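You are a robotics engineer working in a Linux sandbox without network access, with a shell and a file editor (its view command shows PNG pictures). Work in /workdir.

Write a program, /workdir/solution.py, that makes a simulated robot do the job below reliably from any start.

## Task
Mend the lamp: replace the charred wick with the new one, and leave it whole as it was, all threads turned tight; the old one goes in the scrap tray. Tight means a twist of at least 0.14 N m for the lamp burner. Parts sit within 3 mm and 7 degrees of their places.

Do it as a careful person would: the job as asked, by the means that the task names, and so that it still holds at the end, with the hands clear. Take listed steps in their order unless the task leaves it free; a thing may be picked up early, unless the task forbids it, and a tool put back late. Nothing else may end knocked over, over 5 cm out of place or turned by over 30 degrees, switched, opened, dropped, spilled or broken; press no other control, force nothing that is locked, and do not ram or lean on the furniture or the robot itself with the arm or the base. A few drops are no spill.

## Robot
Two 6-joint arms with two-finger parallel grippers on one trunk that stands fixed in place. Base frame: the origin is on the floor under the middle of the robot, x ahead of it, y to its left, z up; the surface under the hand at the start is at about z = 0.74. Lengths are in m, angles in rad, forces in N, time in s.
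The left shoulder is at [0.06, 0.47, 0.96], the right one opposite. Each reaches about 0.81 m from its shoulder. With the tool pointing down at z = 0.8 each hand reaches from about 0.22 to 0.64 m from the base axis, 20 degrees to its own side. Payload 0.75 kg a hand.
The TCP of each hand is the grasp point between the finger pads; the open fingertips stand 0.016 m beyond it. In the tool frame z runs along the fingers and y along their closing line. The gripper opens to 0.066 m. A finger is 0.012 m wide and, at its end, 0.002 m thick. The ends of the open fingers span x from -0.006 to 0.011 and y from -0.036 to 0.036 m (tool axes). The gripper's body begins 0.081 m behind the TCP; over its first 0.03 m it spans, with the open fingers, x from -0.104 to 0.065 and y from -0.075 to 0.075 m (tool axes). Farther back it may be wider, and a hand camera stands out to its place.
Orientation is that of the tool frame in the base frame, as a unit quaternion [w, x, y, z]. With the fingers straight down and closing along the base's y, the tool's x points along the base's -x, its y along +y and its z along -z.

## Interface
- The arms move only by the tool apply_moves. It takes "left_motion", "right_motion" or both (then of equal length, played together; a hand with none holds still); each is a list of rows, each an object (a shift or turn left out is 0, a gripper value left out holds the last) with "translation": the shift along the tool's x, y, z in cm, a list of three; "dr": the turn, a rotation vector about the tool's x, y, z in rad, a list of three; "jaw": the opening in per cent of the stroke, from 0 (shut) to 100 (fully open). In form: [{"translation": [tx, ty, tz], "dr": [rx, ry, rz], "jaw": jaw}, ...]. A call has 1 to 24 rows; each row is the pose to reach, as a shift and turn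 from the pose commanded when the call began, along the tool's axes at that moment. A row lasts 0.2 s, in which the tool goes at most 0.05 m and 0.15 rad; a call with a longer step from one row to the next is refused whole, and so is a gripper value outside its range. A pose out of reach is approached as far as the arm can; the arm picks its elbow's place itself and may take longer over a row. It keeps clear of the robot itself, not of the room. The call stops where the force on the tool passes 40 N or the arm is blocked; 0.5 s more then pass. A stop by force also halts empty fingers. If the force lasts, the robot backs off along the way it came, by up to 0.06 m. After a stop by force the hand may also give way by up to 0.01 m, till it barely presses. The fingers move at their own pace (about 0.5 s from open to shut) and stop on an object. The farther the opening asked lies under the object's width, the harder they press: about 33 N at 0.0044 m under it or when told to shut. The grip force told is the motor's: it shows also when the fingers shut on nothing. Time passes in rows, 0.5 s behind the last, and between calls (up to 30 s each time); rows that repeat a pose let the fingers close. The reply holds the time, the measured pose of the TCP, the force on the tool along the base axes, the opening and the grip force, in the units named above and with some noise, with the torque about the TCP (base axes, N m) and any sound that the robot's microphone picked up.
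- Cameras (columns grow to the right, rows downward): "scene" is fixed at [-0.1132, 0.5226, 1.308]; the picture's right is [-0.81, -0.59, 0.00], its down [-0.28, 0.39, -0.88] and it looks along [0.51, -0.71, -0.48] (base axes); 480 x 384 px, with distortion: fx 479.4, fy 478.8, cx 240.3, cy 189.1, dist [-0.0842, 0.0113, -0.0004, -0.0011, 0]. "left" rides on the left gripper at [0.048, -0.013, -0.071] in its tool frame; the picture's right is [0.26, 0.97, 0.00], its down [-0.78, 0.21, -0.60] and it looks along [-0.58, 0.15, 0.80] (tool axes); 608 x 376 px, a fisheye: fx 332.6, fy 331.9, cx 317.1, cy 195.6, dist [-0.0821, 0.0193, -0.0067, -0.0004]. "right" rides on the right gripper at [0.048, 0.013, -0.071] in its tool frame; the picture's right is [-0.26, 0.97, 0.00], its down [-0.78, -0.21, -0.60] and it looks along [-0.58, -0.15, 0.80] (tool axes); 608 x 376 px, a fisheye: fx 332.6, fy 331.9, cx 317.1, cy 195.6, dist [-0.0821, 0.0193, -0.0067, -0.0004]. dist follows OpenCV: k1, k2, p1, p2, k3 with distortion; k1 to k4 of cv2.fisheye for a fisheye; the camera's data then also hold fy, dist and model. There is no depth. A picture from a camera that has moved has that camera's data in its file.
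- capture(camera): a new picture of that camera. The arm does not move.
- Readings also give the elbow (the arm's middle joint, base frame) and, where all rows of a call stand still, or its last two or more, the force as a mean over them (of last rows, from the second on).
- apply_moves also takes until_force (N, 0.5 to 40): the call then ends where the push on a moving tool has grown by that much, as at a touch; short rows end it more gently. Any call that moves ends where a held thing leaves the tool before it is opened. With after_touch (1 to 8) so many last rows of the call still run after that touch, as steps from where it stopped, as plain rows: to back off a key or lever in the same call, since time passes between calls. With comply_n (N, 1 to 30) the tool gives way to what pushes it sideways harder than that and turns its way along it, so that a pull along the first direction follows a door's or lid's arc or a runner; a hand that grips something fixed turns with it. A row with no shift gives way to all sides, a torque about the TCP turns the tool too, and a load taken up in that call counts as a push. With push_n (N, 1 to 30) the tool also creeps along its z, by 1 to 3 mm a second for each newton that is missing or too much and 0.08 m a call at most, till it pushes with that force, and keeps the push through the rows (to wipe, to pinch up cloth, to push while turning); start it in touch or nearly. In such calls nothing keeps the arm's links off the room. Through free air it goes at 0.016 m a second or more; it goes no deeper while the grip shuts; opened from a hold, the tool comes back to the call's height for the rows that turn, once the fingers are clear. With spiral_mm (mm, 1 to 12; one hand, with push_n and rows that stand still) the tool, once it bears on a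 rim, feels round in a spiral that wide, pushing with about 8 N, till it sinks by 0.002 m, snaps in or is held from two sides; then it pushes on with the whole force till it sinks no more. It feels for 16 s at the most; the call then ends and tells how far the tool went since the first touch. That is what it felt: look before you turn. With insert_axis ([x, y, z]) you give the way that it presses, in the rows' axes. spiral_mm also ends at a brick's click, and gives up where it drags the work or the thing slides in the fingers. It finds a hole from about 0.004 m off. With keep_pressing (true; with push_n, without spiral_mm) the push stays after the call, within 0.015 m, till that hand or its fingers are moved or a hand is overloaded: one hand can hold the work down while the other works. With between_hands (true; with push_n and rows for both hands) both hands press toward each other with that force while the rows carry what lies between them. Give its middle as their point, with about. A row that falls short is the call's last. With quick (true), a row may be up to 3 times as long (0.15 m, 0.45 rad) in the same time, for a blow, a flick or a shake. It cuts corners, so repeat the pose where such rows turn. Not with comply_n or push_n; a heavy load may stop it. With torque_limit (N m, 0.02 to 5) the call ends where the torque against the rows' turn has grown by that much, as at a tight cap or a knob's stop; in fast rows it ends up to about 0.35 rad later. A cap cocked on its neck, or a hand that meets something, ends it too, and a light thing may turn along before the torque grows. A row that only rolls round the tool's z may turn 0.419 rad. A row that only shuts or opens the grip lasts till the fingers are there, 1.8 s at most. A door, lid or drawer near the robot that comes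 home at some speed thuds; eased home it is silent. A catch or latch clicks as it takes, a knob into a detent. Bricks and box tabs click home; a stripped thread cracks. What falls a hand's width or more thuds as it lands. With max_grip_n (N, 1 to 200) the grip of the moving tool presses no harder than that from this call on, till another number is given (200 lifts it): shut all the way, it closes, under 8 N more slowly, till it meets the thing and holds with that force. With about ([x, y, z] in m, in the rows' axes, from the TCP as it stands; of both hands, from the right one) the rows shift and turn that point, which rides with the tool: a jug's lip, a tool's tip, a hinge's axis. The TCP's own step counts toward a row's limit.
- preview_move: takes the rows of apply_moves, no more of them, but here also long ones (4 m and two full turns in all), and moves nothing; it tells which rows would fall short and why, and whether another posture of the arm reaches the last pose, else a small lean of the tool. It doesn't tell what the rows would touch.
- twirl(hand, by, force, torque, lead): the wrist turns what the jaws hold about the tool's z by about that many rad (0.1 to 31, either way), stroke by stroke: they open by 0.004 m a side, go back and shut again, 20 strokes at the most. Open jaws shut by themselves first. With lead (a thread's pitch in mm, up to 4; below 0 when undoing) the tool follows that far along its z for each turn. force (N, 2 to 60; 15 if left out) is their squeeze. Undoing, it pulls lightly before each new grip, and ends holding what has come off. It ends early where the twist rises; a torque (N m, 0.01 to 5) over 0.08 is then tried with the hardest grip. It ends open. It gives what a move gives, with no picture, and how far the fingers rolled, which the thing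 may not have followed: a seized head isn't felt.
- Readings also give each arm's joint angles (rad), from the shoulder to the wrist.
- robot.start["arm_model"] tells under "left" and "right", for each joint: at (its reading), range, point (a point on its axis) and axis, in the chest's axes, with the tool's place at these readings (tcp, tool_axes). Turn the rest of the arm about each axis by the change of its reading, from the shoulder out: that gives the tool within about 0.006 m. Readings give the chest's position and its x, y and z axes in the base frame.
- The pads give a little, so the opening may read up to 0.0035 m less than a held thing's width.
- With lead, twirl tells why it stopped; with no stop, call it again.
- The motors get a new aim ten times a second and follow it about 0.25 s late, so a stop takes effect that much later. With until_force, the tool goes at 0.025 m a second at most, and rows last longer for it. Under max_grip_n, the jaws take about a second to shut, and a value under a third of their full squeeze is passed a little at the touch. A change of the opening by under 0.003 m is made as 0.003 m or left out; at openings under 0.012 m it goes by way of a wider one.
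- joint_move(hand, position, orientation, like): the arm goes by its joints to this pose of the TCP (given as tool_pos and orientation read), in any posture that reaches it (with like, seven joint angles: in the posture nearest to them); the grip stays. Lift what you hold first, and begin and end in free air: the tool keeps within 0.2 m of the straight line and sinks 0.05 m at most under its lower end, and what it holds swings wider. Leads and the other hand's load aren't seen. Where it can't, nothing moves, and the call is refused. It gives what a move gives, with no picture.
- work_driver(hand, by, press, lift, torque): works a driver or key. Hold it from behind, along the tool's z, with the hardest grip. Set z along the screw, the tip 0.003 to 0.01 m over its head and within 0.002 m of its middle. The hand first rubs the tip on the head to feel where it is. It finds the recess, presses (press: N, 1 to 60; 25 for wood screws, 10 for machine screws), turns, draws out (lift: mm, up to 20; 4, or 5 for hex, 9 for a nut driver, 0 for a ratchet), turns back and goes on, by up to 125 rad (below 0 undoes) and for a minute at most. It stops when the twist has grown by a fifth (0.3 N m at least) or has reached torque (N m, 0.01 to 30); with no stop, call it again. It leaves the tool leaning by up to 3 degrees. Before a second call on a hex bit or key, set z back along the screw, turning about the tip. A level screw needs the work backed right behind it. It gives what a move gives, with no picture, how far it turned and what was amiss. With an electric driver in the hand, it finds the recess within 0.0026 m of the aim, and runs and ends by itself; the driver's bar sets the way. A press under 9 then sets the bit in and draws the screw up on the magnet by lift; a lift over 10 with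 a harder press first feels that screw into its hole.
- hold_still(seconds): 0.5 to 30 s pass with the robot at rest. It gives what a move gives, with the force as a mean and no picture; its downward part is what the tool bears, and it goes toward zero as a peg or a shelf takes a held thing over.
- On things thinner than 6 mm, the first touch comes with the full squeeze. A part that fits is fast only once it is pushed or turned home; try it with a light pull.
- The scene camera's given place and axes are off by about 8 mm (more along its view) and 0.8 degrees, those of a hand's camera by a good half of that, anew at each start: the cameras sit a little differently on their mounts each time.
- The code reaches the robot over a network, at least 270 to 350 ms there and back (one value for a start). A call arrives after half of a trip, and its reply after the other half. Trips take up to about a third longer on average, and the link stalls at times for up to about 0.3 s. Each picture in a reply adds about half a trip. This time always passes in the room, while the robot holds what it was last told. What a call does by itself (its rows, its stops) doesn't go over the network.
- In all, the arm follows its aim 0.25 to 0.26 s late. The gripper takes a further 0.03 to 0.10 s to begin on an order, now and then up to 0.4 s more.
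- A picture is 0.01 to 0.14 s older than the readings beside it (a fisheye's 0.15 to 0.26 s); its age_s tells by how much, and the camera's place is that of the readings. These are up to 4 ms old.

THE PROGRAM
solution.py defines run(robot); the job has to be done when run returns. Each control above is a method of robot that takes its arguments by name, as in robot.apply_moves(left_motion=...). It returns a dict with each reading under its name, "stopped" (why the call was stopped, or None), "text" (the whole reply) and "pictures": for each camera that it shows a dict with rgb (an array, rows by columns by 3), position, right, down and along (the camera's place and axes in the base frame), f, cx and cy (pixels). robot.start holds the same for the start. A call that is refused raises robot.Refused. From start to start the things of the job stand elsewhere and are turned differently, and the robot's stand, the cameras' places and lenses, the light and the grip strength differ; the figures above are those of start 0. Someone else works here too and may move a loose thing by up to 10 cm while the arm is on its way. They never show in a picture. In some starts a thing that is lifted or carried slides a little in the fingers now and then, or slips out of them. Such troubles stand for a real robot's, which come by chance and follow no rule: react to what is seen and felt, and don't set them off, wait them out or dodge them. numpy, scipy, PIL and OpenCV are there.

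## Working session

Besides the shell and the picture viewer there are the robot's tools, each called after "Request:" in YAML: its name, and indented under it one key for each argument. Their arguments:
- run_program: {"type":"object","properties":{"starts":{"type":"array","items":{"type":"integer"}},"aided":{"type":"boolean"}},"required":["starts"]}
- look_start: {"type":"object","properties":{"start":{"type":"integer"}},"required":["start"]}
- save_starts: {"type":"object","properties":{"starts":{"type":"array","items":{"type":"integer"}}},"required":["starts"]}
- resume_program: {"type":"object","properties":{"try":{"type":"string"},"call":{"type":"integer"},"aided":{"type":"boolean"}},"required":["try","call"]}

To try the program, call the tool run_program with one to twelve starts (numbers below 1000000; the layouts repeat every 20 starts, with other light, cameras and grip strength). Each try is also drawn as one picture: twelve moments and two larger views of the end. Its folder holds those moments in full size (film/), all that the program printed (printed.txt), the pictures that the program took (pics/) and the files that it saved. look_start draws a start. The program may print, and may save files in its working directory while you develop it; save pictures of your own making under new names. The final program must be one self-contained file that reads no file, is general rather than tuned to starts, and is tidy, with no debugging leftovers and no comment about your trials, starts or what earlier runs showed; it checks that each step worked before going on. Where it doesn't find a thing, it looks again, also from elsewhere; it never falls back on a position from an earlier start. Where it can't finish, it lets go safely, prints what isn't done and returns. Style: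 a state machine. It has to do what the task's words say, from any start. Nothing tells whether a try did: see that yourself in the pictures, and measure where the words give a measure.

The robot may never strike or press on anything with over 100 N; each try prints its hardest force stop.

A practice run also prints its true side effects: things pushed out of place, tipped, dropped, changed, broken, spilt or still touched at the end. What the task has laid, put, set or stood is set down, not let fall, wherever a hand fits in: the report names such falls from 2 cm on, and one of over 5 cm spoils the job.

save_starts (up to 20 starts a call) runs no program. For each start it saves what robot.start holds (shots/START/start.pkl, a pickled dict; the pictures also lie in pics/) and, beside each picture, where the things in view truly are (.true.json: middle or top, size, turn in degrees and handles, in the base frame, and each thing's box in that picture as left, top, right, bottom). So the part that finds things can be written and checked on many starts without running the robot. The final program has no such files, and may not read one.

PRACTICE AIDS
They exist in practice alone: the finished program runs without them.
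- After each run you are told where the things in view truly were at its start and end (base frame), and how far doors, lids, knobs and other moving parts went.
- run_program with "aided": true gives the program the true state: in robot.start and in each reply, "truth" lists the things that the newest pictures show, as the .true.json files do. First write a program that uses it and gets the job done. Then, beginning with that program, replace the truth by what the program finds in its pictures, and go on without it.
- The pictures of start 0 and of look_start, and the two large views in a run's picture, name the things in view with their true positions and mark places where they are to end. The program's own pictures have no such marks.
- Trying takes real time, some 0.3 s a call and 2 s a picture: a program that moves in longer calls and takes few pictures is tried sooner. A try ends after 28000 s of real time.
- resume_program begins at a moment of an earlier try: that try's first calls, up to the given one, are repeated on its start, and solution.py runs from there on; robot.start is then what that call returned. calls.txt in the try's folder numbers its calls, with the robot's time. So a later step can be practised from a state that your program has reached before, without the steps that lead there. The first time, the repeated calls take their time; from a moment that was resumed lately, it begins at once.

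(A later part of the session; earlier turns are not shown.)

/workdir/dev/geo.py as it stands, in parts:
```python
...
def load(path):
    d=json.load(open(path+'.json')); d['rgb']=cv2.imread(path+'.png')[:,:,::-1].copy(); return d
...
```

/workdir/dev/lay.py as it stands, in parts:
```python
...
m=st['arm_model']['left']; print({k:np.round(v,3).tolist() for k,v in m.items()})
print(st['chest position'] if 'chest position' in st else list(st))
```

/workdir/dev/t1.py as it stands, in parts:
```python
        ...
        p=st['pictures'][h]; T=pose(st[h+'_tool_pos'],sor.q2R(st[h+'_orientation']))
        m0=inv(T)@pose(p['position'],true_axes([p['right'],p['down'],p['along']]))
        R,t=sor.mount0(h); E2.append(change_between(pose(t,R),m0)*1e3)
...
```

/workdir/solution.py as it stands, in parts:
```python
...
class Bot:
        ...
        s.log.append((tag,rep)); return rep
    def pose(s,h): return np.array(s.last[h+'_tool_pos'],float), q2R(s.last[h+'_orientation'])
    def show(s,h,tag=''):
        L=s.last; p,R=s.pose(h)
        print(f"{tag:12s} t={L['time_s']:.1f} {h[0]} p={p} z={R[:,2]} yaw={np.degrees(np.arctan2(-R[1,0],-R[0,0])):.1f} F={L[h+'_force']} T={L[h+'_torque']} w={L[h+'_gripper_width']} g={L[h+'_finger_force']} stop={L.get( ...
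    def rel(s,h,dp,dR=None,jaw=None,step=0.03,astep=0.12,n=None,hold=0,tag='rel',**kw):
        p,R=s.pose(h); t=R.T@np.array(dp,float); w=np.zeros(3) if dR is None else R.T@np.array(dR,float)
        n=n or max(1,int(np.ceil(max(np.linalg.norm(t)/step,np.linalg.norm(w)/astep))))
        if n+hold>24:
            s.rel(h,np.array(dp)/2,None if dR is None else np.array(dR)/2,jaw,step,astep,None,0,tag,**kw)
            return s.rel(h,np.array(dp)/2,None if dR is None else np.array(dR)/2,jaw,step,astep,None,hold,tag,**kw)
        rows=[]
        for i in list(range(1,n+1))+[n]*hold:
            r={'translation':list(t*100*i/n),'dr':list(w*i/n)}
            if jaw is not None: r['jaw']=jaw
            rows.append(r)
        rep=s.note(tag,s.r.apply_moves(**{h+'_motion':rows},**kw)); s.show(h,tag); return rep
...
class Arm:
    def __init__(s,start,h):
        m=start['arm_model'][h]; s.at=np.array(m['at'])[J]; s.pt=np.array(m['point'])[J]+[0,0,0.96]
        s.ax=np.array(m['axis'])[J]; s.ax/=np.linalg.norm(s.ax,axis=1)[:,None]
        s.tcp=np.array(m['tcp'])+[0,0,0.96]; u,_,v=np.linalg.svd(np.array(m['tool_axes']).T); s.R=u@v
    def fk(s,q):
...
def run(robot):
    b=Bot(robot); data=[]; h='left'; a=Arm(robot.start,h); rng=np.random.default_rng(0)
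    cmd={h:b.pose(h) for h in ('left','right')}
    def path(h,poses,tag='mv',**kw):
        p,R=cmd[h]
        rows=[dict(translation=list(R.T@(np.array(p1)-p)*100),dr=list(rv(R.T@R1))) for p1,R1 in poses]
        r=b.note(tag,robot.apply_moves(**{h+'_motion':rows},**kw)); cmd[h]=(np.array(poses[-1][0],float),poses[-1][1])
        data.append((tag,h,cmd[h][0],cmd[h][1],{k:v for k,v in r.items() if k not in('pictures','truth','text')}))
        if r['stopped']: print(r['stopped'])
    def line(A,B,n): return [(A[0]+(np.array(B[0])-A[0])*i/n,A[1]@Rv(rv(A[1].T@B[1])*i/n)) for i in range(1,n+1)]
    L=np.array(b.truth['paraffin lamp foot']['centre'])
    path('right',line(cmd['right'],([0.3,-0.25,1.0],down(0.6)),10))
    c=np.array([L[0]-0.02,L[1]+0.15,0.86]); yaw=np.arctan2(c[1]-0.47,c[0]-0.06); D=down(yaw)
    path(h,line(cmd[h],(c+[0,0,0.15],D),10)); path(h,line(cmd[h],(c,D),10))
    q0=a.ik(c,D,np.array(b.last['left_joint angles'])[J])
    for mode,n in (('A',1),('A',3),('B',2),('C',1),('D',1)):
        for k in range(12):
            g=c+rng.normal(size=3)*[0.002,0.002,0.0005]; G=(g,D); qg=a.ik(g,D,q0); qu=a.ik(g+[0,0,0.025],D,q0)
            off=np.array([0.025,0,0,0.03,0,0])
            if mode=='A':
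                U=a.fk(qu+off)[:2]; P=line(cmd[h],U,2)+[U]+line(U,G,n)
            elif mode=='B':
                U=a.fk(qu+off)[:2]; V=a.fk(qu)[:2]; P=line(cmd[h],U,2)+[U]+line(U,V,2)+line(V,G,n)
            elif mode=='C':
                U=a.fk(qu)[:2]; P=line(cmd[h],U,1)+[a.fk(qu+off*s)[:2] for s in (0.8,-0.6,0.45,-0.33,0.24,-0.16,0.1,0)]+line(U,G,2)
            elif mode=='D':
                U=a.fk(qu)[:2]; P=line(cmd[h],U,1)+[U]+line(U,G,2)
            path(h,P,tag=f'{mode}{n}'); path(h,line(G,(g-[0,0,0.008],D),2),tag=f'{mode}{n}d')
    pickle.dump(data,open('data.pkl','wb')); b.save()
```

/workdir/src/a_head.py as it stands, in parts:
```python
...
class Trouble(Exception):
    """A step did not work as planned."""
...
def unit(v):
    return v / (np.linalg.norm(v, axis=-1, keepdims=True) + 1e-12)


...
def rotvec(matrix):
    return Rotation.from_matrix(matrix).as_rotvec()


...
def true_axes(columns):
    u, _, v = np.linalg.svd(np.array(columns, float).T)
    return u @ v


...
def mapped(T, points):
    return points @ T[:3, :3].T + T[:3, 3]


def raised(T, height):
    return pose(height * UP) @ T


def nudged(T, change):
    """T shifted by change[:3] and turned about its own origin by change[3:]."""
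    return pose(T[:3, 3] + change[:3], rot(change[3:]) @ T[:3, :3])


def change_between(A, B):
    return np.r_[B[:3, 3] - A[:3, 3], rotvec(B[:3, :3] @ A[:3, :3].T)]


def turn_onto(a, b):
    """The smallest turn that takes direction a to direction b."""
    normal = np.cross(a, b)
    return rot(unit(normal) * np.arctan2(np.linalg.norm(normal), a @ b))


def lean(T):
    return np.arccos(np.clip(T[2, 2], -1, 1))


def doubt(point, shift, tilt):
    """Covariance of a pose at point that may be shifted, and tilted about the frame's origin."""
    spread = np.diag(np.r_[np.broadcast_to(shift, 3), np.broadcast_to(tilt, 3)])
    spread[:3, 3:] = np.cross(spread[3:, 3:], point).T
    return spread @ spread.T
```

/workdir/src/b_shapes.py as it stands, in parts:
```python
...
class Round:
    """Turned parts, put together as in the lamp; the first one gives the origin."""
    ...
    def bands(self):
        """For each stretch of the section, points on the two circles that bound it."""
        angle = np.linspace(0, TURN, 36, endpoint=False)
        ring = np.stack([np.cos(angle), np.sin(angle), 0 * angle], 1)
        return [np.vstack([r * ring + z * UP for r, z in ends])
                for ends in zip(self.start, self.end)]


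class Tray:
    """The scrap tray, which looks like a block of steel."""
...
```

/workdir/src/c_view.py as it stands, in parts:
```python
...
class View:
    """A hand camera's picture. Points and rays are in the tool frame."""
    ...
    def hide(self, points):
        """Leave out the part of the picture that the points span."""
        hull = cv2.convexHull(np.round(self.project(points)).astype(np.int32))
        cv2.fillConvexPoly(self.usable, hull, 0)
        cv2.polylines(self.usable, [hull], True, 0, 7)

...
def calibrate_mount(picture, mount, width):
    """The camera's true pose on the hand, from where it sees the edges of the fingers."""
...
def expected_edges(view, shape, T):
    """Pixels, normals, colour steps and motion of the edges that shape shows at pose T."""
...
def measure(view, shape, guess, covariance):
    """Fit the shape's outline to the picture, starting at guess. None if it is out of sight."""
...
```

```bash
cd /workdir; cat > src/e_arm.py <<'E'


# ---------------------------------------------------------------- the arms

JOINTS = [0, 1, 3, 4, 5, 6]         # the third entry of the readings is not a joint
ROLL = np.array([0, 0, 0, 0, 0, 1.0])
SWING = np.array([0.02, 0, 0, 0.025, 0, 0])     # run-up for joints that a descent leaves still
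STROKE, FINGERTIP = 0.066, 0.016
WRIST_TO_TCP, EASY_REACH = 0.2, 0.585


class Halted(Trouble):
    """A move ended early."""


class Arm:
    """One arm. q holds its joint readings, and q + error are the true angles.

    Friction keeps each joint behind its command, so the command leads the goal by a bias and,
    in the direction of motion, a dead band; both are learnt from the moves in free air.
    """

    def __init__(self, robot, name):
        start, model = robot.start, robot.start['arm_model'][name]
        chest = pose(start['chest position'], true_axes(start['chest axes']))
        self.robot, self.name = robot, name
        self.zero, self.limits = np.array(model['at'])[JOINTS], np.array(model['range'])[JOINTS]
        self.pivots = mapped(chest, np.array(model['point'])[JOINTS])
        self.axes = unit(np.array(model['axis'])[JOINTS]) @ chest[:3, :3].T
        self.zero_tool = chest @ pose(model['tcp'], true_axes(model['tool_axes']))
        self.shoulder = self.pivots[1]
        self.error, self.bias = np.zeros(6), np.zeros(6)
        self.band = np.array([0.0035, 0.011, 0.009, 0.003, 0.003, 0.005])
        self.note(start)
        self.goal, self.command = self.q, self.q
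        picture = start['pictures'][name]
        camera = pose(picture['position'], true_axes([picture[k] for k in ('right', 'down', 'along')]))
        self.mount = calibrate_mount(picture, inv(self.tool) @ camera, self.width)
        self.load = None

    # kinematics

    def forward(self, q):
        """The tool's pose and Jacobian at joint angles q."""
        T, axes, pivots = np.eye(4), [], []
        for axis, pivot, angle in zip(self.axes, self.pivots, q - self.zero):
            axes.append(T[:3, :3] @ axis)
            pivots.append(mapped(T, pivot))
            turn = rot(axis * angle)
            T = T @ pose(pivot - turn @ pivot, turn)
        T = T @ self.zero_tool
        return T, np.hstack([np.cross(axes, T[:3, 3] - np.array(pivots)), axes]).T

    def solve(self, target, seed=None):
        """The readings at which the tool is truly at target."""
        q = (self.goal if seed is None else seed) + self.error
        for _ in range(60):
            T, jacobian = self.forward(q)
            miss = change_between(T, target)
            if np.abs(miss).max() < 1e-6:
                return q - self.error
            step = np.linalg.lstsq(jacobian, miss, rcond=None)[0]
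            q = np.clip(q + step * min(1, 0.2 / np.abs(step).max()), *self.limits.T)
        raise Trouble(f'the {self.name} hand cannot reach {np.round(target[:3, 3], 2)}')

    @property
    def tool(self):
        return self.forward(self.q + self.error)[0]

    @property
    def aim(self):
        return self.forward(self.goal + self.error)[0]

    def outward(self, place):
        return unit((place - self.shoulder) * [1, 1, 0])

    def pointing(self, place, pitch=0.0):
        """The tool at place, fingers down but for a pitch away from the shoulder."""
        out = self.outward(place)
        y, z = np.cross(UP, out), np.sin(pitch) * out - np.cos(pitch) * UP
        return pose(place, np.array([np.cross(y, z), y, z]).T)

    def pitch_for(self, place):
        """The least pitch with which the hand gets to place with ease."""
        for pitch in np.arange(0, 1.0, 0.02):
            wrist = mapped(self.pointing(place, pitch), -WRIST_TO_TCP * UP)
            if np.linalg.norm(wrist - self.shoulder) < EASY_REACH:
                return pitch
        return np.inf

    # readings

    def note(self, reply):
        place, quaternion, angles, force, torque, self.width = (
            reply[f'{self.name}_{key}'] for key in
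            ('tool_pos', 'orientation', 'joint angles', 'force', 'torque', 'gripper_width'))
        q = np.array(angles)[JOINTS]
        T, jacobian = self.forward(q)
        miss = change_between(T, pose(place, Rotation.from_quat(np.roll(quaternion, -1)).as_matrix()))
        weighted = jacobian.T / np.repeat([0.00012, 0.001], 3) ** 2
        self.q = q + np.linalg.solve(weighted @ jacobian + np.eye(6) / 0.0005 ** 2, weighted @ miss)
        self.lift, self.twist = force[2], T[:3, 2] @ torque

    def look(self):
        picture = self.robot.capture(camera=self.name)['pictures'][self.name]
        return View(picture, self.mount, self.width)

    # motion

    def send(self, commands, **options):
        """Run through the joint commands, one a row. Returns why it was stopped, if it was."""
        for first in range(0, len(commands), 24):
            batch, back = commands[first:first + 24], inv(self.forward(self.command)[0])
            steps = [back @ self.forward(q)[0] for q in batch]
            rows = [{'translation': list(100 * T[:3, 3]), 'dr': list(rotvec(T[:3, :3]))}
                    for T in steps]
            stopped = self.play(rows, **options)
            if stopped:
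                return stopped
            self.command = batch[-1]
        return None

    def play(self, rows, **options):
        reply = self.robot.apply_moves(**{self.name + '_motion': rows}, **options)
        self.note(reply)
        if reply['stopped']:
            trace('  stopped:', reply['stopped'])  #DBG
            self.goal, self.command = self.q, self.q
        return reply['stopped']

    def follow(self, goals, free=True):
        """Pass through joint goals; free tells that nothing is touched on the way."""
        lead, commands = self.command - self.goal, []
        for before, goal in zip([self.goal] + goals, goals):
            way = np.sign(goal - before) * (np.abs(goal - before) > 0.0015)
            lead = np.where(way, self.bias + way * self.band, lead)
            commands.append(goal + lead)
        stopped = self.send(commands)
        if stopped:
            raise Halted(stopped)
        self.goal = goals[-1]
        if free:
            short = np.clip(self.goal - self.q, -0.015, 0.015) * np.abs(way)
            self.bias += 0.45 * short
            self.band += 0.12 * short * way

    def route(self, targets, step):
        """Joint goals along straight lines through the targets."""
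        goals, here = [self.goal], self.aim
        for target in targets:
            change = change_between(here, target)
            count = int(max(np.linalg.norm(change[:3]) / step, np.linalg.norm(change[3:]) / 0.09)) + 1
            for i in range(1, count + 1):
                goals.append(self.solve(nudged(here, change * i / count), goals[-1]))
            here = target
        return goals[1:]

    def move(self, *targets, step=0.03, free=True):
        self.follow(self.route(targets, step), free)

    def run_up(self, target):
        """The pose from which settle comes down on target."""
        return self.forward(self.solve(raised(target, 0.02)) + SWING + self.error)[0]

    def settle(self, target, tolerance, point=(0, 0, 0)):
        """Come down on target, always by the same way, till point (tool frame) is in its place."""
        point = np.array(point, float)
        for attempt in range(10):
            self.move(self.run_up(target))
            self.move(target, step=0.009)
            miss = mapped(self.tool, point) - mapped(target, point)
            trace('  settle', miss * 1e3)  #DBG
            if np.linalg.norm(miss * [1, 1, 0.3]) < tolerance * (1 + 0.1 * attempt):
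                return

    def roll(self, angle, pace=0.4, **options):
        """Roll the tool until the last joint reads angle. Returns why it was stopped, if it was."""
        while abs(angle - self.goal[5]) > 1e-6:
            turn = np.clip(angle - self.goal[5], -23 * pace, 23 * pace)
            count = int(abs(turn) / pace) + 1
            stopped = self.play([{'dr': [0, 0, -turn * i / count]} for i in range(1, count + 1)],
                                **options)
            if stopped:
                return stopped
            self.goal, self.command = self.goal + turn * ROLL, self.command + turn * ROLL
        return None

    def jaws(self, width, force=200):
        self.play([{'jaw': 100 * width / STROKE}], max_grip_n=force)


class Calibration:
    """Works out the joints' zero errors, and where things stand, from all that has been seen."""
    PRIOR = np.diag(np.array([0.026, 0.017, 0.02, 0.06, 0.03, 0.035] * 2) ** -2)

    def __init__(self, arms):
        self.arms, self.sightings, self.places = arms, [], []

    def add(self, arm, fit, thing):
        """Take in a sighting of a thing that stands upright, and bring its pose up to date."""
        covariance = np.linalg.inv(fit.information + np.diag(np.repeat([0.02, 0.3], 3) ** -2))
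        while True:
            fresh = thing.mark is None
            if fresh:
                thing.mark = len(self.places)
                self.places.append((arm.tool @ fit.pose)[:3, 3])
                self.places[-1][2] = thing.pose[2, 3]
            self.sightings.append((arm, arm.q, fit.pose, covariance, thing.mark))
            if self.adjust(arm) < 16 or fresh:
                break
            self.sightings.pop()
            thing.mark = None
        thing.pose = pose(self.places[thing.mark], thing.pose[:3, :3])

    def adjust(self, now):
        """Least squares that favour sightings from near the present pose; the last one's misfit."""
        here = now.tool[:3, 3]
        for _ in range(3):
            size = 12 + 2 * len(self.places)
            normal, right = 1e-3 * np.eye(size), np.zeros(size)
            normal[:12, :12] = self.PRIOR
            right[:12] = -self.PRIOR @ np.concatenate([arm.error for arm in self.arms])
            for arm, q, seen, covariance, mark in self.sightings:
                T, jacobian = arm.forward(q + arm.error)
                place, axis = (T @ seen)[:3, 3], (T @ seen)[:3, 2]
                miss = np.r_[self.places[mark] - place, np.cross(axis, UP)[:2]]
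                slope, first = np.zeros((5, size)), 6 * self.arms.index(arm)
                slope[:3, first:first + 6] = jacobian[:3] + np.cross(jacobian[3:].T, place - T[:3, 3]).T
                slope[3:, first:first + 6] = jacobian[3:5]
                slope[:2, 12 + 2 * mark:14 + 2 * mark] = -np.eye(2)
                turn = np.kron(np.eye(2), T[:3, :3])[:5]
                slack = 1 + 20 * min(np.linalg.norm(T[:3, 3] - here), 0.15)
                weight = np.linalg.inv(turn @ covariance @ turn.T
                                       + np.diag(slack * np.repeat([0.0004, 0.003], [3, 2])) ** 2)
                misfit = miss @ weight @ miss
                weight /= np.sqrt(1 + misfit / 8)
                normal += slope.T @ weight @ slope
                right += slope.T @ weight @ miss
            step = np.linalg.solve(normal, right)
            for arm, change in zip(self.arms, step[:12].reshape(2, 6)):
                arm.error = arm.error + change
            for place, change in zip(self.places, step[12:].reshape(-1, 2)):
                place[:2] += change
        return misfit
E
cat > dev/dbg.py <<'E'


# ---- development only
import pickle, os, time as _time
np.set_printoptions(precision=2, suppress=True, linewidth=200)
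TRUTH, LOG, CLOCK = {}, [], [0.0, 0, 0]
NAMES = {'foot': 'paraffin lamp foot', 'old wick': 'charred wick', 'new wick': 'new wick', 'burner': 'lamp burner',
         'chimney': 'lamp chimney', 'shade': 'lamp shade', 'tray': 'scrap tray'}
def trace(*a):
    print('%d %.0f' % (CLOCK[1], CLOCK[0]), *[round(float(x), 3) if isinstance(x, (float, np.floating)) else x for x in a])
def true_at(n):
    t = TRUTH.get(NAMES[n])
    return np.array(t['centre'][:2] + [t['foot_top_z'][0]]) if t else np.full(3, np.nan)
def true_all():
    f = true_at('foot'); out = 'foot %s y%s t%s' % (np.round(f * 1e3), TRUTH.get(NAMES['foot'], {}).get('yaw'), TRUTH.get(NAMES['foot'], {}).get('tilt'))
    for n in ('old wick', 'new wick', 'burner', 'chimney', 'shade'):
        if NAMES[n] in TRUTH and np.linalg.norm((true_at(n) - f)[:2]) < 0.03:
            t = TRUTH[NAMES[n]]
            out += ' | %s %s t%s' % (n[:3], np.round((true_at(n) - f - [0, 0, SEATS[n]]) * 1e3), t['tilt']) + (' y%s' % t['yaw'] if n == 'burner' else '')
    return out
class Tap:
    def __init__(s, robot, replay=None):
        s.robot = robot; s.Refused = robot.Refused; s.replay = list(replay or [])
        s.start = s.take('start', {}, s.replay.pop(0)[2] if s.replay else robot.start)
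    def take(s, name, kw, r):
        t = r.get('truth', [])
        for x in (t if isinstance(t, list) else t['things']): TRUTH[x['name']] = x
        CLOCK[0] = r.get('time_s', CLOCK[0]); CLOCK[1] = len(LOG); LOG.append((name, kw, r)); return r
    def __getattr__(s, name):
        def call(**kw):
            if s.replay:
                n, k, r = s.replay.pop(0); assert n == name, (len(LOG), n, name); return s.take(name, kw, r)
            return s.take(name, kw, getattr(s.robot, name)(**kw))
        return call
_run = run
def run(robot):
    replay = pickle.load(open(REPLAY[0], 'rb'))[:REPLAY[1] + 1] if REPLAY else None
    try: _run(Tap(robot, replay))
    finally:
        pickle.dump(LOG, open('log.pkl', 'wb')); trace('END', true_all())
E
cat > build.py <<'E'
import sys,glob,re
mode=sys.argv[1]
files=sorted(glob.glob('src/*.py'))
src=''.join(open(f).read() for f in files)
if mode=='final':
    src=''.join(l for l in src.splitlines(True) if '#DBG' not in l)
else:
    rp=repr(('/workdir/runs/%s/log.pkl'%sys.argv[2],int(sys.argv[3]))) if len(sys.argv)>3 else 'None'
    src+=open('dev/dbg.py').read()+'REPLAY = '+rp+'\n'
open('solution.py','w').write(src); compile(src,'solution.py','exec'); print(len(src.splitlines()),'lines')
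E
cat > dev/t2.py <<'E'
import sys,pickle,time; sys.path.insert(0,'dev')
exec(''.join(open(f'src/{n}.py').read() for n in ('a_head','b_shapes','c_view','e_arm')))
np.set_printoptions(precision=2,suppress=True,linewidth=170)
class R: start=pickle.load(open('shots/7/start.pkl','rb'))
a=Arm(R,'left'); pic=R.start['pictures']['left']; a.mount=a.mount
L=np.array([.41,.12,.74]); T0=a.pointing(L); out=a.outward(L); side=np.cross(UP,out)
GR={'new wick':.024,'burner':.029,'chimney':.112}
def info(parts,held,off,z,w):
    T=pose(L+off[0]*out+off[1]*side+z*UP,T0[:3,:3]); v=View(pic,a.mount,w)
    if held:
        H=pose([0,0,GR[held[0]]],np.diag([-1.,1,-1]))
        for b in Round(held).bands(): v.hide(mapped(H,b))
    G=inv(T)@pose(L); px,n,st,m=expected_edges(v,Round(parts),G)
    w=np.where(st.any(1),0.6,0.25); C=np.linalg.inv(m.T*w@m/4+np.diag([1e4]*3+[1/0.004**2]*3))
    return len(px),np.sqrt(np.diag(C))[:3]*1e3
for parts,held,w,zs in ((['foot'],['new wick'],.019,(.12,.14)),(['foot','new wick'],['burner'],.05,(.115,.14)),(['foot','new wick','burner'],['chimney','shade'],.032,(.21,)),(['foot','old wick','burner'],None,.066,(.083,.108))):
  for z in zs:
    print(parts,held,z)
    for off in ((0,0),(-.03,0),(.02,0),(0,.04),(0,-.04),(0,.08),(0,-.08),(0,.12),(0,-.12),(.03,.12),(.03,-.12),(.0,.15),(.0,-.15)): print('  ',off,*info(parts,held,off,z,w),end=';')
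    print()
E
python3 dev/t2.py
```

```text
['foot'] ['new wick'] 0.12
   (0, 0) 256 [0.25 0.16 0.34];   (-0.03, 0) 410 [0.13 0.16 0.69];   (0.02, 0) 336 [0.24 0.15 0.3 ];   (0, 0.04) 332 [0.26 0.16 0.32];   (0, -0.04) 431 [0.2  0.16 0.32];   (0, 0.08) 409 [0.27 0.16 0.32];   (0, -0.08) 568 [0.16 0.2  0.32];   (0, 0.12) 328 [0.34 0.29 0.58];   (0, -0.12) 569 [0.17 0.25 0.35];   (0.03, 0.12) 272 [0.47 0.6  1.  ];   (0.03, -0.12) 633 [0.16 0.23 0.29];   (0.0, 0.15) 244 [0.58 0.7  1.21];   (0.0, -0.15) 536 [0.19 0.33 0.38];
['foot'] ['new wick'] 0.14
   (0, 0) 247 [0.28 0.17 0.41];   (-0.03, 0) 388 [0.15 0.17 0.78];   (0.02, 0) 312 [0.27 0.17 0.41];   (0, 0.04) 311 [0.28 0.18 0.4 ];   (0, -0.04) 431 [0.21 0.17 0.36];   (0, 0.08) 444 [0.28 0.18 0.4 ];   (0, -0.08) 570 [0.17 0.2  0.35];   (0, 0.12) 393 [0.33 0.3  0.52];   (0, -0.12) 591 [0.18 0.25 0.37];   (0.03, 0.12) 267 [0.47 0.62 1.06];   (0.03, -0.12) 583 [0.18 0.26 0.36];   (0.0, 0.15) 297 [0.53 0.61 0.99];   (0.0, -0.15) 555 [0.19 0.34 0.41];
['foot', 'new wick'] ['burner'] 0.115
   (0, 0) 169 [0.3  0.17 0.47];   (-0.03, 0) 309 [0.14 0.18 1.31];   (0.02, 0) 314 [0.25 0.15 0.31];   (0, 0.04) 295 [0.26 0.22 0.42];   (0, -0.04) 388 [0.2  0.2  0.39];   (0, 0.08) 431 [0.27 0.21 0.34];   (0, -0.08) 555 [0.17 0.26 0.38];   (0, 0.12) 349 [0.33 0.29 0.56];   (0, -0.12) 591 [0.18 0.28 0.34];   (0.03, 0.12) 318 [0.38 0.49 0.76];   (0.03, -0.12) 731 [0.15 0.22 0.26];   (0.0, 0.15) 271 [0.48 0.59 0.98];   (0.0, -0.15) 558 [0.2  0.36 0.38];
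['foot', 'new wick'] ['burner'] 0.14
   (0, 0) 158 [0.33 0.2  0.57];   (-0.03, 0) 290 [0.16 0.21 1.54];   (0.02, 0) 303 [0.29 0.18 0.45];   (0, 0.04) 316 [0.29 0.23 0.51];   (0, -0.04) 368 [0.23 0.22 0.48];   (0, 0.08) 426 [0.29 0.22 0.43];   (0, -0.08) 564 [0.18 0.27 0.43];   (0, 0.12) 477 [0.31 0.29 0.48];   (0, -0.12) 585 [0.19 0.31 0.41];   (0.03, 0.12) 303 [0.4  0.54 0.9 ];   (0.03, -0.12) 688 [0.17 0.25 0.34];   (0.0, 0.15) 349 [0.47 0.55 0.87];   (0.0, -0.15) 599 [0.2  0.34 0.41];
['foot', 'new wick', 'burner'] ['chimney', 'shade'] 0.21
   (0, 0) 0 [10. 10. 10.];   (-0.03, 0) 0 [10. 10. 10.];   (0.02, 0) 0 [10. 10. 10.];   (0, 0.04) 0 [10. 10. 10.];   (0, -0.04) 0 [10. 10. 10.];   (0, 0.08) 128 [1.16 2.43 4.67];   (0, -0.08) 99 [0.6  2.6  4.31];   (0, 0.12) 304 [0.51 0.83 1.31];   (0, -0.12) 386 [0.27 0.77 0.98];   (0.03, 0.12) 133 [0.89 2.25 3.75];   (0.03, -0.12) 394 [0.29 0.74 0.97];   (0.0, 0.15) 351 [0.51 0.87 1.23];   (0.0, -0.15) 477 [0.25 0.66 0.8 ];
['foot', 'old wick', 'burner'] None 0.083
   (0, 0) 849 [0.17 0.12 0.09];   (-0.03, 0) 1132 [0.09 0.11 0.11];   (0.02, 0) 757 [0.2  0.12 0.09];   (0, 0.04) 584 [0.17 0.11 0.15];   (0, -0.04) 792 [0.12 0.1  0.14];   (0, 0.08) 395 [0.25 0.12 0.42];   (0, -0.08) 787 [0.12 0.12 0.2 ];   (0, 0.12) 192 [0.55 0.35 0.68];   (0, -0.12) 429 [0.18 0.32 0.43];   (0.03, 0.12) 253 [0.43 0.53 0.82];   (0.03, -0.12) 581 [0.16 0.21 0.32];   (0.0, 0.15) 153 [0.81 0.95 1.49];   (0.0, -0.15) 333 [0.23 0.53 0.6 ];
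['foot', 'old wick', 'burner'] None 0.108
   (0, 0) 798 [0.2  0.13 0.15];   (-0.03, 0) 1031 [0.11 0.12 0.16];   (0.02, 0) 767 [0.18 0.13 0.17];   (0, 0.04) 606 [0.2  0.13 0.21];   (0, -0.04) 765 [0.15 0.12 0.19];   (0, 0.08) 554 [0.24 0.14 0.28];   (0, -0.08) 797 [0.13 0.14 0.24];   (0, 0.12) 274 [0.41 0.31 0.65];   (0, -0.12) 639 [0.18 0.25 0.33];   (0.03, 0.12) 326 [0.4  0.49 0.76];   (0.03, -0.12) 790 [0.15 0.2  0.25];   (0.0, 0.15) 209 [0.56 0.63 1.02];   (0.0, -0.15) 489 [0.2  0.39 0.43];
```

```bash
cd /workdir; python3 - <<'E'
s=open('src/e_arm.py').read()
a=s.index("    def pitch_for(self, place):"); b=s.index("    # readings")
s=s[:a]+'''    def eased(self, target):
        """The target, pitched away from the shoulder as far as easy reach calls for."""
        axis = np.cross(self.outward(target[:3, 3]), UP)
        for pitch in np.arange(0, 1.0, 0.02):
            T = nudged(target, np.r_[0, 0, 0, pitch * axis])
            if np.linalg.norm(mapped(T, -WRIST_TO_TCP * UP) - self.shoulder) < EASY_REACH:
                break
        return T

    def pitch_for(self, *places):
        return max(lean(self.eased(self.pointing(place))) for place in places)

    def bearing(self, target):
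        """The tool's pose that puts the load upright at target."""
        axes = self.pointing(target[:3, 3])[:3, :3]
        axes = turn_onto(axes @ self.hold[:3, 2], UP) @ axes
        return pose(target[:3, 3] - axes @ self.hold[:3, 3], axes)

'''+s[b:]
s=s.replace("        self.load = None\n","        self.side = np.sign(self.shoulder[1])\n        self.load, self.hold = None, None       # the thing held, and its pose in the tool frame\n")
open('src/e_arm.py','w').write(s)
E
cat > src/g_job.py <<'E'


# ---------------------------------------------------------------- the job

Grip = namedtuple('Grip', 'height width opening force entry')
GRIPS = {'chimney': Grip(0.113, 0.0342, STROKE, 15, 0.014),
         'burner': Grip(0.029, 0.052, STROKE, 15, 0.028),
         'old wick': Grip(0.024, 0.021, 0.044, 12, 0.030),
         'new wick': Grip(0.024, 0.021, 0.044, 12, 0.030)}


class Thing:
    def __init__(self, parts, T=None):
        self.pose, self.mark = T, None
        self.become(parts)

    def become(self, parts):
        self.parts, self.name = parts, parts[0]
        self.shape = Tray() if self.name == 'tray' else Round(parts)

    @property
    def place(self):
        return self.pose[:3, 3]


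class Mender:
    def __init__(self, robot):
        self.robot = robot
        self.arms = [Arm(robot, 'left'), Arm(robot, 'right')]
        self.calibration = Calibration(self.arms)
        self.lamp = Thing(['foot', 'old wick', 'burner', 'chimney', 'shade'])
        self.things = {t.name: t for t in (self.lamp, Thing(['new wick']), Thing(['tray']))}
        self.hand = self.arms[0]

    def view(self, arm):
        view = arm.look()
        if arm.load:
            fit = measure(view, arm.load.shape, arm.hold, doubt(arm.hold[:3, 3], [0.002, 0.001, 0.002], [0.015, 0.04, 0.01]))
            trace('  in hand', arm.load.name, fit.support, fit.points, fit.pose[:3, 3] * 1e3, np.degrees(fit.pose[:2, 2]), 'moved', change_between(arm.hold, fit.pose)[:3] * 1e3, 'err', ((arm.tool @ fit.pose)[:3, 3] - true_at(arm.load.name)) * 1e3)
            arm.hold = fit.pose
            for band in arm.load.shape.bands():
                view.hide(mapped(arm.hold, band))
        return view

    def see(self, arm, view, thing, shift, tilt=0.01):
        guess = inv(arm.tool) @ thing.pose
        fit = measure(view, thing.shape, guess, doubt(guess[:3, 3], shift, tilt))
        if fit is None or fit.support < 0.15:
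            trace('  not seen', thing.name, fit and fit.support)
            return False
        old = thing.place.copy()
        self.calibration.add(arm, fit, thing)
        trace('  seen', thing.name, fit.support, fit.points, 'moved', (thing.place - old)[:2] * 1e3, 'res', ((arm.tool @ fit.pose)[:3, 3] - thing.place) * 1e3, np.degrees((arm.tool @ fit.pose)[:2, 2]), 'err', (thing.place - true_at(thing.name))[:2] * 1e3, 'mark', thing.mark)
        return True

    def clear_height(self, arm, a, b):
        hang = max(FINGERTIP, (arm.hold[2, 3] + 0.005) if arm.load else 0)
        height = TABLE_Z + hang + 0.03
        for thing in self.things.values():
            if thing is arm.load or thing.pose is None:
                continue
            line = np.linspace(a[:2], b[:2], 30)
            gap = np.linalg.norm(line - thing.place[:2], axis=1).min() - thing.shape.radius
            top = thing.place[2] + thing.shape.height
            if gap < 0.075:
                height = max(height, top + hang + 0.015)
            elif gap < 0.14:
                height = max(height, top - 0.045)
        return height

    def travel(self, arm, target):
        start = arm.aim
        height = max(start[2, 3], target[2, 3], self.clear_height(arm, start[:3, 3], target[:3, 3]))
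        arm.move(*[arm.eased(raised(T, height - T[2, 3])) for T in (start, target)], target)

    def rest(self, arm):
        out = np.array([0.29, -0.07 * arm.side, 0.06])
        self.travel(arm, arm.pointing(arm.shoulder + out))

    def inspect(self, arm, thing, pitch=0.0):
        hang = arm.hold[2, 3] if arm.load else FINGERTIP
        out = arm.outward(thing.place)
        aside = -arm.side * np.cross(UP, out)
        offset = -0.04 * out + 0.02 * aside
        if arm.load:
            offset = aside * (0.13 if arm.load.shape.radius > 0.04 else 0.04)
        place = thing.place + offset + (thing.shape.height + hang + 0.025) * UP
        if arm.load:
            target = arm.bearing(pose(place - hang * UP))
        else:
            target = arm.pointing(place)
        target = arm.eased(target)
        self.travel(arm, arm.eased(arm.run_up(target)))
        arm.move(target, step=0.009)
        if not self.see(arm, self.view(arm), thing, 0.008, 0.03):
            raise Trouble('not seen')

    def hover(self, arm, thing, target_of, tolerance, point=(0, 0, 0)):
        """Settle over the thing and look, till the look confirms the place."""
        self.travel(arm, arm.run_up(target_of()))
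        for _ in range(4):
            arm.settle(target_of(), tolerance, point)
            if arm.load and arm.load.shape.radius > 0.04:
                return
            self.see(arm, self.view(arm), thing, 0.002)
            miss = mapped(arm.tool, np.array(point, float)) - mapped(target_of(), np.array(point, float))
            trace('  hover miss', miss * 1e3, np.degrees(change_between(arm.tool, target_of())[3:]))
            if np.linalg.norm(miss[:2]) < 1.5 * tolerance:
                return

    def grip_pose(self, arm, thing, name, pitch):
        return arm.pointing(thing.place + (SEATS[name] - SEATS[thing.name] + GRIPS[name].height) * UP, pitch)

    def reach_for(self, arm, thing, name, goal):
        grip = GRIPS[name]
        arm.jaws(grip.opening)
        self.inspect(arm, thing)
        above = self.grip_pose(arm, thing, name, 0)[:3, 3] + 0.055 * UP
        pitch = arm.pitch_for(above, goal + (grip.height + 0.055) * UP)
        rise = Round([name]).height - grip.height + FINGERTIP + 0.006
        self.hover(arm, thing, lambda: raised(self.grip_pose(arm, thing, name, pitch), rise), 0.0006)
        arm.move(raised(arm.aim, -rise), step=0.009)
        trace('at', name, 'pitch', np.degrees(pitch), (arm.tool[:3, 3] - self.grip_pose(arm, thing, name, 0)[:3, 3]) * 1e3, 'lift', arm.lift)

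    def close_on(self, arm, name):
        arm.jaws(0, GRIPS[name].force)
        trace('closed', arm.width, 'lift', arm.lift, true_all())
        if abs(arm.width - GRIPS[name].width + 0.002) > 0.003:
            raise Trouble('no grip')

    def lift(self, arm, thing, name):
        at = thing.parts.index(name)
        taken = raised(thing.pose, SEATS[name] - SEATS[thing.name])
        if at:
            self.things[name] = Thing(thing.parts[at:], taken)
            thing.become(thing.parts[:at])
        thing.mark = None
        arm.load, arm.hold = self.things[name], inv(arm.tool) @ taken
        p0 = arm.tool
        for rise in ([0.012, GRIPS[name].entry - 0.005] if at else [0.015]):
            arm.move(raised(arm.aim, rise), step=0.006, free=False)
            trace('  lifted', (arm.tool - p0)[:3, 3] * 1e3, 'lift', arm.lift, true_all())
        self.view(arm)

    def press(self, arm, depth):
        z0 = arm.tool[2, 3]
        arm.move(raised(arm.aim, -depth), step=0.005, free=False)
        trace('  press', depth * 1e3, 'sank', (z0 - arm.tool[2, 3]) * 1e3, 'short', (arm.tool - arm.aim)[:3, 3] * 1e3, 'lift', arm.lift, true_all())
        return arm.tool[2, 3] - arm.aim[2, 3]

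    def unload(self, arm):
        back = raised(arm.aim, max(0, arm.tool[2, 3] - arm.aim[2, 3]) + 0.002)
        lead, goal = arm.command - arm.goal, arm.solve(back)
        arm.send([goal + lead])
        arm.goal = goal
        trace('  unload', arm.lift)

    def release(self, arm, opening):
        self.unload(arm)
        arm.jaws(opening)
        thing = arm.load
        thing.pose = pose(np.r_[(arm.tool @ arm.hold)[:2, 3], TABLE_Z])
        thing.mark = arm.load = None
        arm.move(raised(arm.aim, 0.035), step=0.012)

    def put_down(self, arm, place, opening=None):
        target = arm.bearing(pose(place))
        self.travel(arm, raised(target, 0.035))
        self.view(arm)
        arm.move(raised(arm.bearing(pose(place)), 0.008), step=0.009)
        trace('over table', (arm.tool - arm.aim)[:3, 3] * 1e3, arm.lift)
        self.press(arm, 0.014)
        name = arm.load.name
        self.release(arm, opening or GRIPS[name].opening)
        trace('put', name, (true_at(name) - place) * 1e3)

    def insert(self, arm):
        name = arm.load.name
        grip = GRIPS[name]
        self.inspect(arm, self.lamp)
        for attempt in range(4):
            seat = lambda: raised(self.lamp.pose, SEATS[name] + grip.entry + 0.004)
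            self.hover(arm, self.lamp, lambda: arm.bearing(seat()), 0.0004, arm.hold[:3, 3])
            trace('insert', name, true_all())
            short = self.press(arm, 0.012)
            self.lamp.mark = None
            if short < 0.004:
                break
            arm.move(raised(arm.aim, 0.014), free=False)
        else:
            raise Trouble('does not go in')
        self.press(arm, grip.entry + 0.004 - 0.012 - 0.004)
        self.press(arm, 0.010)

    def seat(self, arm):
        thing = arm.load
        self.release(arm, GRIPS[thing.name].opening)
        del self.things[thing.name]
        self.lamp.become(self.lamp.parts + thing.parts)
        self.see(arm, self.view(arm), self.lamp, 0.003)
        trace('seated', thing.name, true_all())

    def spot(self, angle, distance):
        return self.lamp.place + distance * np.array([np.cos(angle), np.sin(angle), 0])

    def run(self):
        left, right = self.arms
        for t in self.things.values():
            t.pose = pose(true_at(t.name))
        self.rest(right)
        self.travel(left, left.eased(left.pointing(self.lamp.place + [-0.06, 0.03, 0.27])))
        self.see(left, self.view(left), self.lamp, 0.006, 0.05)
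        arm = left
        top_spot, burner_spot = self.spot(1.3, 0.145), self.spot(2.65, 0.12)
        self.reach_for(arm, self.lamp, 'chimney', top_spot)
        self.close_on(arm, 'chimney')
        self.lift(arm, self.lamp, 'chimney')
        self.put_down(arm, top_spot)
        # burner
        self.reach_for(arm, self.lamp, 'burner', burner_spot)
        for a, b in ((-2.5, 2.5), (-2.5, 2.5), (-2.5, 2.5), (-2.5, 0)):
            arm.jaws(STROKE)
            arm.roll(a)
            self.close_on(arm, 'burner')
            arm.roll(a + 0.4, 0.1)
            trace('  twist', arm.twist, true_all())
            arm.roll(b, 0.3)
            trace('stroke', arm.twist, arm.lift, (arm.tool - arm.aim)[:3, 3] * 1e3, true_all())
        self.lift(arm, self.lamp, 'burner')
        self.put_down(arm, burner_spot)
        tray = self.things['tray'].place + Tray.floor * UP
        self.reach_for(arm, self.lamp, 'old wick', tray)
        self.close_on(arm, 'old wick')
        self.lift(arm, self.lamp, 'old wick')
        self.put_down(arm, tray, 0.034)
        wick = self.things['new wick']
        self.reach_for(arm, wick, 'new wick', self.lamp.place + 0.062 * UP)
        self.close_on(arm, 'new wick')
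        self.lift(arm, wick, 'new wick')
        self.insert(arm)
        self.seat(arm)
        burner = self.things['burner']
        self.reach_for(arm, burner, 'burner', self.lamp.place + 0.054 * UP)
        self.close_on(arm, 'burner')
        self.lift(arm, burner, 'burner')
        self.insert(arm)
        trace('THREAD')
        done = False
        for stroke in range(5):
            while arm.goal[5] > -2.4 and not done:
                done = arm.roll(arm.goal[5] - 0.5, 0.125, torque_limit=0.25)
                trace('  turn', arm.q[5], 'twist', arm.twist, 'lift', arm.lift, (arm.tool[2, 3] - TABLE_Z) * 1e3, true_all())
            if done:
                break
            self.unload(arm)
            arm.jaws(STROKE)
            arm.roll(2.5)
            self.close_on(arm, 'burner')
            self.press(arm, 0.006)
        self.seat(arm)
        top = self.things['chimney']
        self.reach_for(arm, top, 'chimney', self.lamp.place + 0.069 * UP)
        self.close_on(arm, 'chimney')
        self.lift(arm, top, 'chimney')
        self.insert(arm)
        self.seat(arm)
        self.rest(arm)


def run(robot):
    Mender(robot).run()
E
python3 build.py dev
```

```text
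979 lines
```

Request:
run_program:
  starts: [14]
  aided: true

```text
start 14: the program crashed; ended at 14 s after 7 calls; force stops 0; side effects: none; picture: runs/011_start14/film.png
truly, at the start (base frame, m): new wick middle [0.47, 0.029, 0.756], turned 115.0 degrees; lamp chimney middle [0.36, 0.17, 0.872], turned -90.0 degrees; lamp shade middle [0.36, 0.17, 0.88], turned -90.0 degrees; lamp burner middle [0.36, 0.17, 0.81], turned -90.0 degrees; lamp scrap top [0.293, -0.009, 0.744], turned -57.0 degrees; scrap tray middle [0.293, -0.009, 0.751], turned -57.0 degrees; paraffin lamp foot middle [0.36, 0.17, 0.786], turned -90.0 degrees; leaflet middle [0.685, 0.05, 0.873], turned -80.0 degrees; mould side middle [0.39, -0.318, 0.773], turned 180.0 degrees; mould side middle [0.39, -0.362, 0.773], turned 180.0 degrees
truly, at the end (base frame, m): new wick middle [0.47, 0.029, 0.756], turned 115.0 degrees; lamp chimney middle [0.36, 0.17, 0.872], turned -90.0 degrees; lamp shade middle [0.36, 0.17, 0.88], turned -90.0 degrees; lamp burner middle [0.36, 0.17, 0.81], turned -90.0 degrees; charred wick middle [0.36, 0.17, 0.818], turned -90.0 degrees; lamp scrap top [0.293, -0.009, 0.744], turned -57.0 degrees; paraffin lamp foot middle [0.36, 0.17, 0.786], turned -90.0 degrees; mould side middle [0.39, -0.362, 0.773], turned 180.0 degrees; long divider middle [0.39, -0.409, 0.77], turned 0.0 degrees; mould side middle [0.39, -0.318, 0.773], turned 180.0 degrees; scrap tray middle [0.293, -0.009, 0.751], turned -57.0 degrees; clamping frame middle [0.302, -0.58, 0.757], turned -90.0 degrees; mould base middle [0.47, -0.58, 0.748], turned -90.0 degrees; leaflet middle [0.685, 0.05, 0.873], turned -80.0 degrees; mould end middle [0.329,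 -0.757, 0.769], turned -90.0 degrees; mould end middle [0.451, -0.757, 0.769], turned -90.0 degrees
3 8   seen foot 0.451 587 moved [1.59 7.96] res [-0.   -0.02 -0.  ] [-0.    0.04] err [1.59 7.96] mark 0
7 13   seen foot 0.451 616 moved [-0.25  1.33] res [ 0.06 -0.01 -0.05] [-0.03  0.02] err [1.33 9.29] mark 0
7 13 END foot [360. 170. 740.] y-90.0 t0 | bur [0. 0. 0.] t0 y-90.0 | chi [0. 0. 0.] t0 | sha [0. 0. 0.] t0
Traceback (most recent call last):
  File "solution.py", line 976, in run
    try: _run(Tap(robot, replay))
         ~~~~^^^^^^^^^^^^^^^^^^^^
  File "solution.py", line 938, in run
    Mender(robot).run()
    ~~~~~~~~~~~~~~~~~^^
  File "solution.py", line 882, in run
    self.reach_for(arm, self.lamp, 'chimney', top_spot)
    ~~~~~~~~~~~~~~^^^^^^^^^^^^^^^^^^^^^^^^^^^^^^^^^^^^^
  File "solution.py", line 788, in reach_for
    self.hover(arm, thing, lambda: raised(self.grip_pose(arm, thing, name, pitch), rise), 0.0006)
    ~~~~~~~~~~^^^^^^^^^^^^^^^^^^^^^^^^^^^^^^^^^^^^^^^^^^^^^^^^^^^^^^^^^^^^^^^^^^^^^^^^^^^^^^^^^^^
  File "solution.py", line 767, in hover
    self.travel(arm, arm.run_up(target_of()))
                     ~~~~~~~~~~^^^^^^^^^^^^^
  File "solution.py", line 586, in run_up
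    return self.forward(self.solve(raised(target, 0.02)) + SWING + self.error)[0]
                        ~~~~~~~~~~^^^^^^^^^^^^^^^^^^^^^^
  File "solution.py", line 477, in solve
    raise Trouble(f'the {self.name} hand cannot reach {np.round(target[:3, 3], 2)}')
<run_path>.Trouble: the left hand cannot reach [0.36 0.18 0.98]
```

```bash
cd /workdir; sed -i 's/return max(lean(self.eased(self.pointing(place))) for place in places)/return max(np.pi - lean(self.eased(self.pointing(place))) for place in places)/' src/e_arm.py; python3 build.py dev
```

```text
979 lines
```

Request:
run_program:
  starts: [14]
  aided: true

```text
start 14: the program crashed; ended at 260 s after 171 calls; force stops 0; side effects: none; picture: runs/012_start14/film.png
truly, at the start (base frame, m): new wick middle [0.47, 0.029, 0.756], turned 115.0 degrees; lamp chimney middle [0.36, 0.17, 0.872], turned -90.0 degrees; lamp shade middle [0.36, 0.17, 0.88], turned -90.0 degrees; lamp burner middle [0.36, 0.17, 0.81], turned -90.0 degrees; lamp scrap top [0.293, -0.009, 0.744], turned -57.0 degrees; scrap tray middle [0.293, -0.009, 0.751], turned -57.0 degrees; paraffin lamp foot middle [0.36, 0.17, 0.786], turned -90.0 degrees; leaflet middle [0.685, 0.05, 0.873], turned -80.0 degrees; mould side middle [0.39, -0.318, 0.773], turned 180.0 degrees; mould side middle [0.39, -0.362, 0.773], turned 180.0 degrees
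truly, at the end (base frame, m): new wick middle [0.36, 0.171, 0.818], turned 116.0 degrees; lamp chimney middle [0.402, 0.307, 0.803], turned -69.0 degrees; lamp shade middle [0.402, 0.307, 0.811], turned -69.0 degrees; lamp burner middle [0.304, 0.303, 0.756], turned -176.0 degrees; charred wick middle [0.289, -0.016, 0.76], turned -106.0 degrees; lamp scrap top [0.293, -0.01, 0.744], turned -57.0 degrees; paraffin lamp foot middle [0.36, 0.17, 0.786], turned -90.0 degrees; scrap tray middle [0.293, -0.01, 0.751], turned -57.0 degrees; mould side middle [0.39, -0.362, 0.773], turned 180.0 degrees; long divider middle [0.39, -0.409, 0.77], turned 0.0 degrees; mould side middle [0.39, -0.318, 0.773], turned 180.0 degrees; clamping frame middle [0.302, -0.58, 0.757], turned -90.0 degrees; mould base middle [0.47, -0.58, 0.748], turned -90.0 degrees; mould end middle [0.329, -0.757, 0.769], turned -90.0 degrees; mould end middle [0.451, -0.757, 0.769], turned -90.0 degrees
 203   settle [ 0.57  0.62 -0.43]
131 205   settle [-0.13 -0.78 -0.83]
133 208   settle [-0.48  0.51  0.75]
135 210   settle [ 0.32 -0.6   0.01]
137 213   settle [0.09 0.43 0.2 ]
138 213   in hand new wick 0.422 180 [ 1.34  0.09 20.1 ] [-4.96 -0.07] moved [ 0.   -0.   -0.01] err [0.29 8.87 0.21]
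138 213   seen foot 0.482 366 moved [-0.08  0.07] res [-0.02  0.01 -0.17] [-0.05  0.09] err [0.12 9.52] mark 4
138 213   hover miss [0.15 0.37 0.24] [-0.1  -0.09  0.03]
138 213 insert new wick foot [360. 170. 740.] y-90.0 t0 | new [ 0.  1. 34.] t0
139 215   press 12.0 sank 11.891 short [0.49 0.4  0.31] lift 3.7 foot [360. 170. 740.] y-90.0 t0 | new [ 0.  1. 22.] t0
140 217   press 18.0 sank 17.337 short [0.01 0.25 0.98] lift 3.8 foot [360. 170. 740.] y-90.0 t0 | new [0. 1. 5.] t0
141 218   press 10.0 sank 5.686 short [0.26 0.11 5.29] lift 14.2 foot [360. 170. 740.] y-90.0 t0 | new [0. 1. 0.] t0
142 219   unload 3.1
145 222   seen foot 0.435 666 moved [0.32 0.19] res [ 0.02 -0.04 -0.26] [0.02 0.08] err [0.44 9.7 ] mark 5
145 222 seated new wick foot [360. 170. 740.] y-90.0 t0 | new [0. 1. 0.] t0
149 228   seen burner 0.442 339 moved [ 2.54 -2.59] res [ 0.3  -0.23 -0.3 ] [-0.35  0.34] err [-0.27  5.12] mark 6
152 233   settle [-12.38  -0.29  26.52]
154 236   settle [-9.8   4.02 22.29]
156 238   settle [-6.39  7.03 17.91]
158 241   settle [-5.04  5.08 14.48]
160 244   settle [-3.87  3.74 11.17]
162 246   settle [-2.69  1.64  7.14]
164 249   settle [-2.94  2.37  3.21]
166 251   settle [-0.86  1.19 -0.4 ]
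168 254   settle [-0.35  0.13 -0.92]
169 254   not seen burner 0.001
169 254   hover miss [-0.35  0.13 -0.92] [ 0.08 -0.13  0.97]
170 256 at burner pitch 0.0 [-1.51  1.65  1.12] lift 3.0
171 260 closed 0.0 lift 2.2 foot [360. 170. 740.] y-90.0 t0 | new [0. 1. 0.] t0
171 260 END foot [360. 170. 740.] y-90.0 t0 | new [0. 1. 0.] t0
Traceback (most recent call last):
  File "solution.py", line 976, in run
    try: _run(Tap(robot, replay))
         ~~~~^^^^^^^^^^^^^^^^^^^^
  File "solution.py", line 938, in run
    Mender(robot).run()
    ~~~~~~~~~~~~~~~~~^^
  File "solution.py", line 911, in run
    self.close_on(arm, 'burner')
    ~~~~~~~~~~~~~^^^^^^^^^^^^^^^
  File "solution.py", line 796, in close_on
    raise Trouble('no grip')
<run_path>.Trouble: no grip
```

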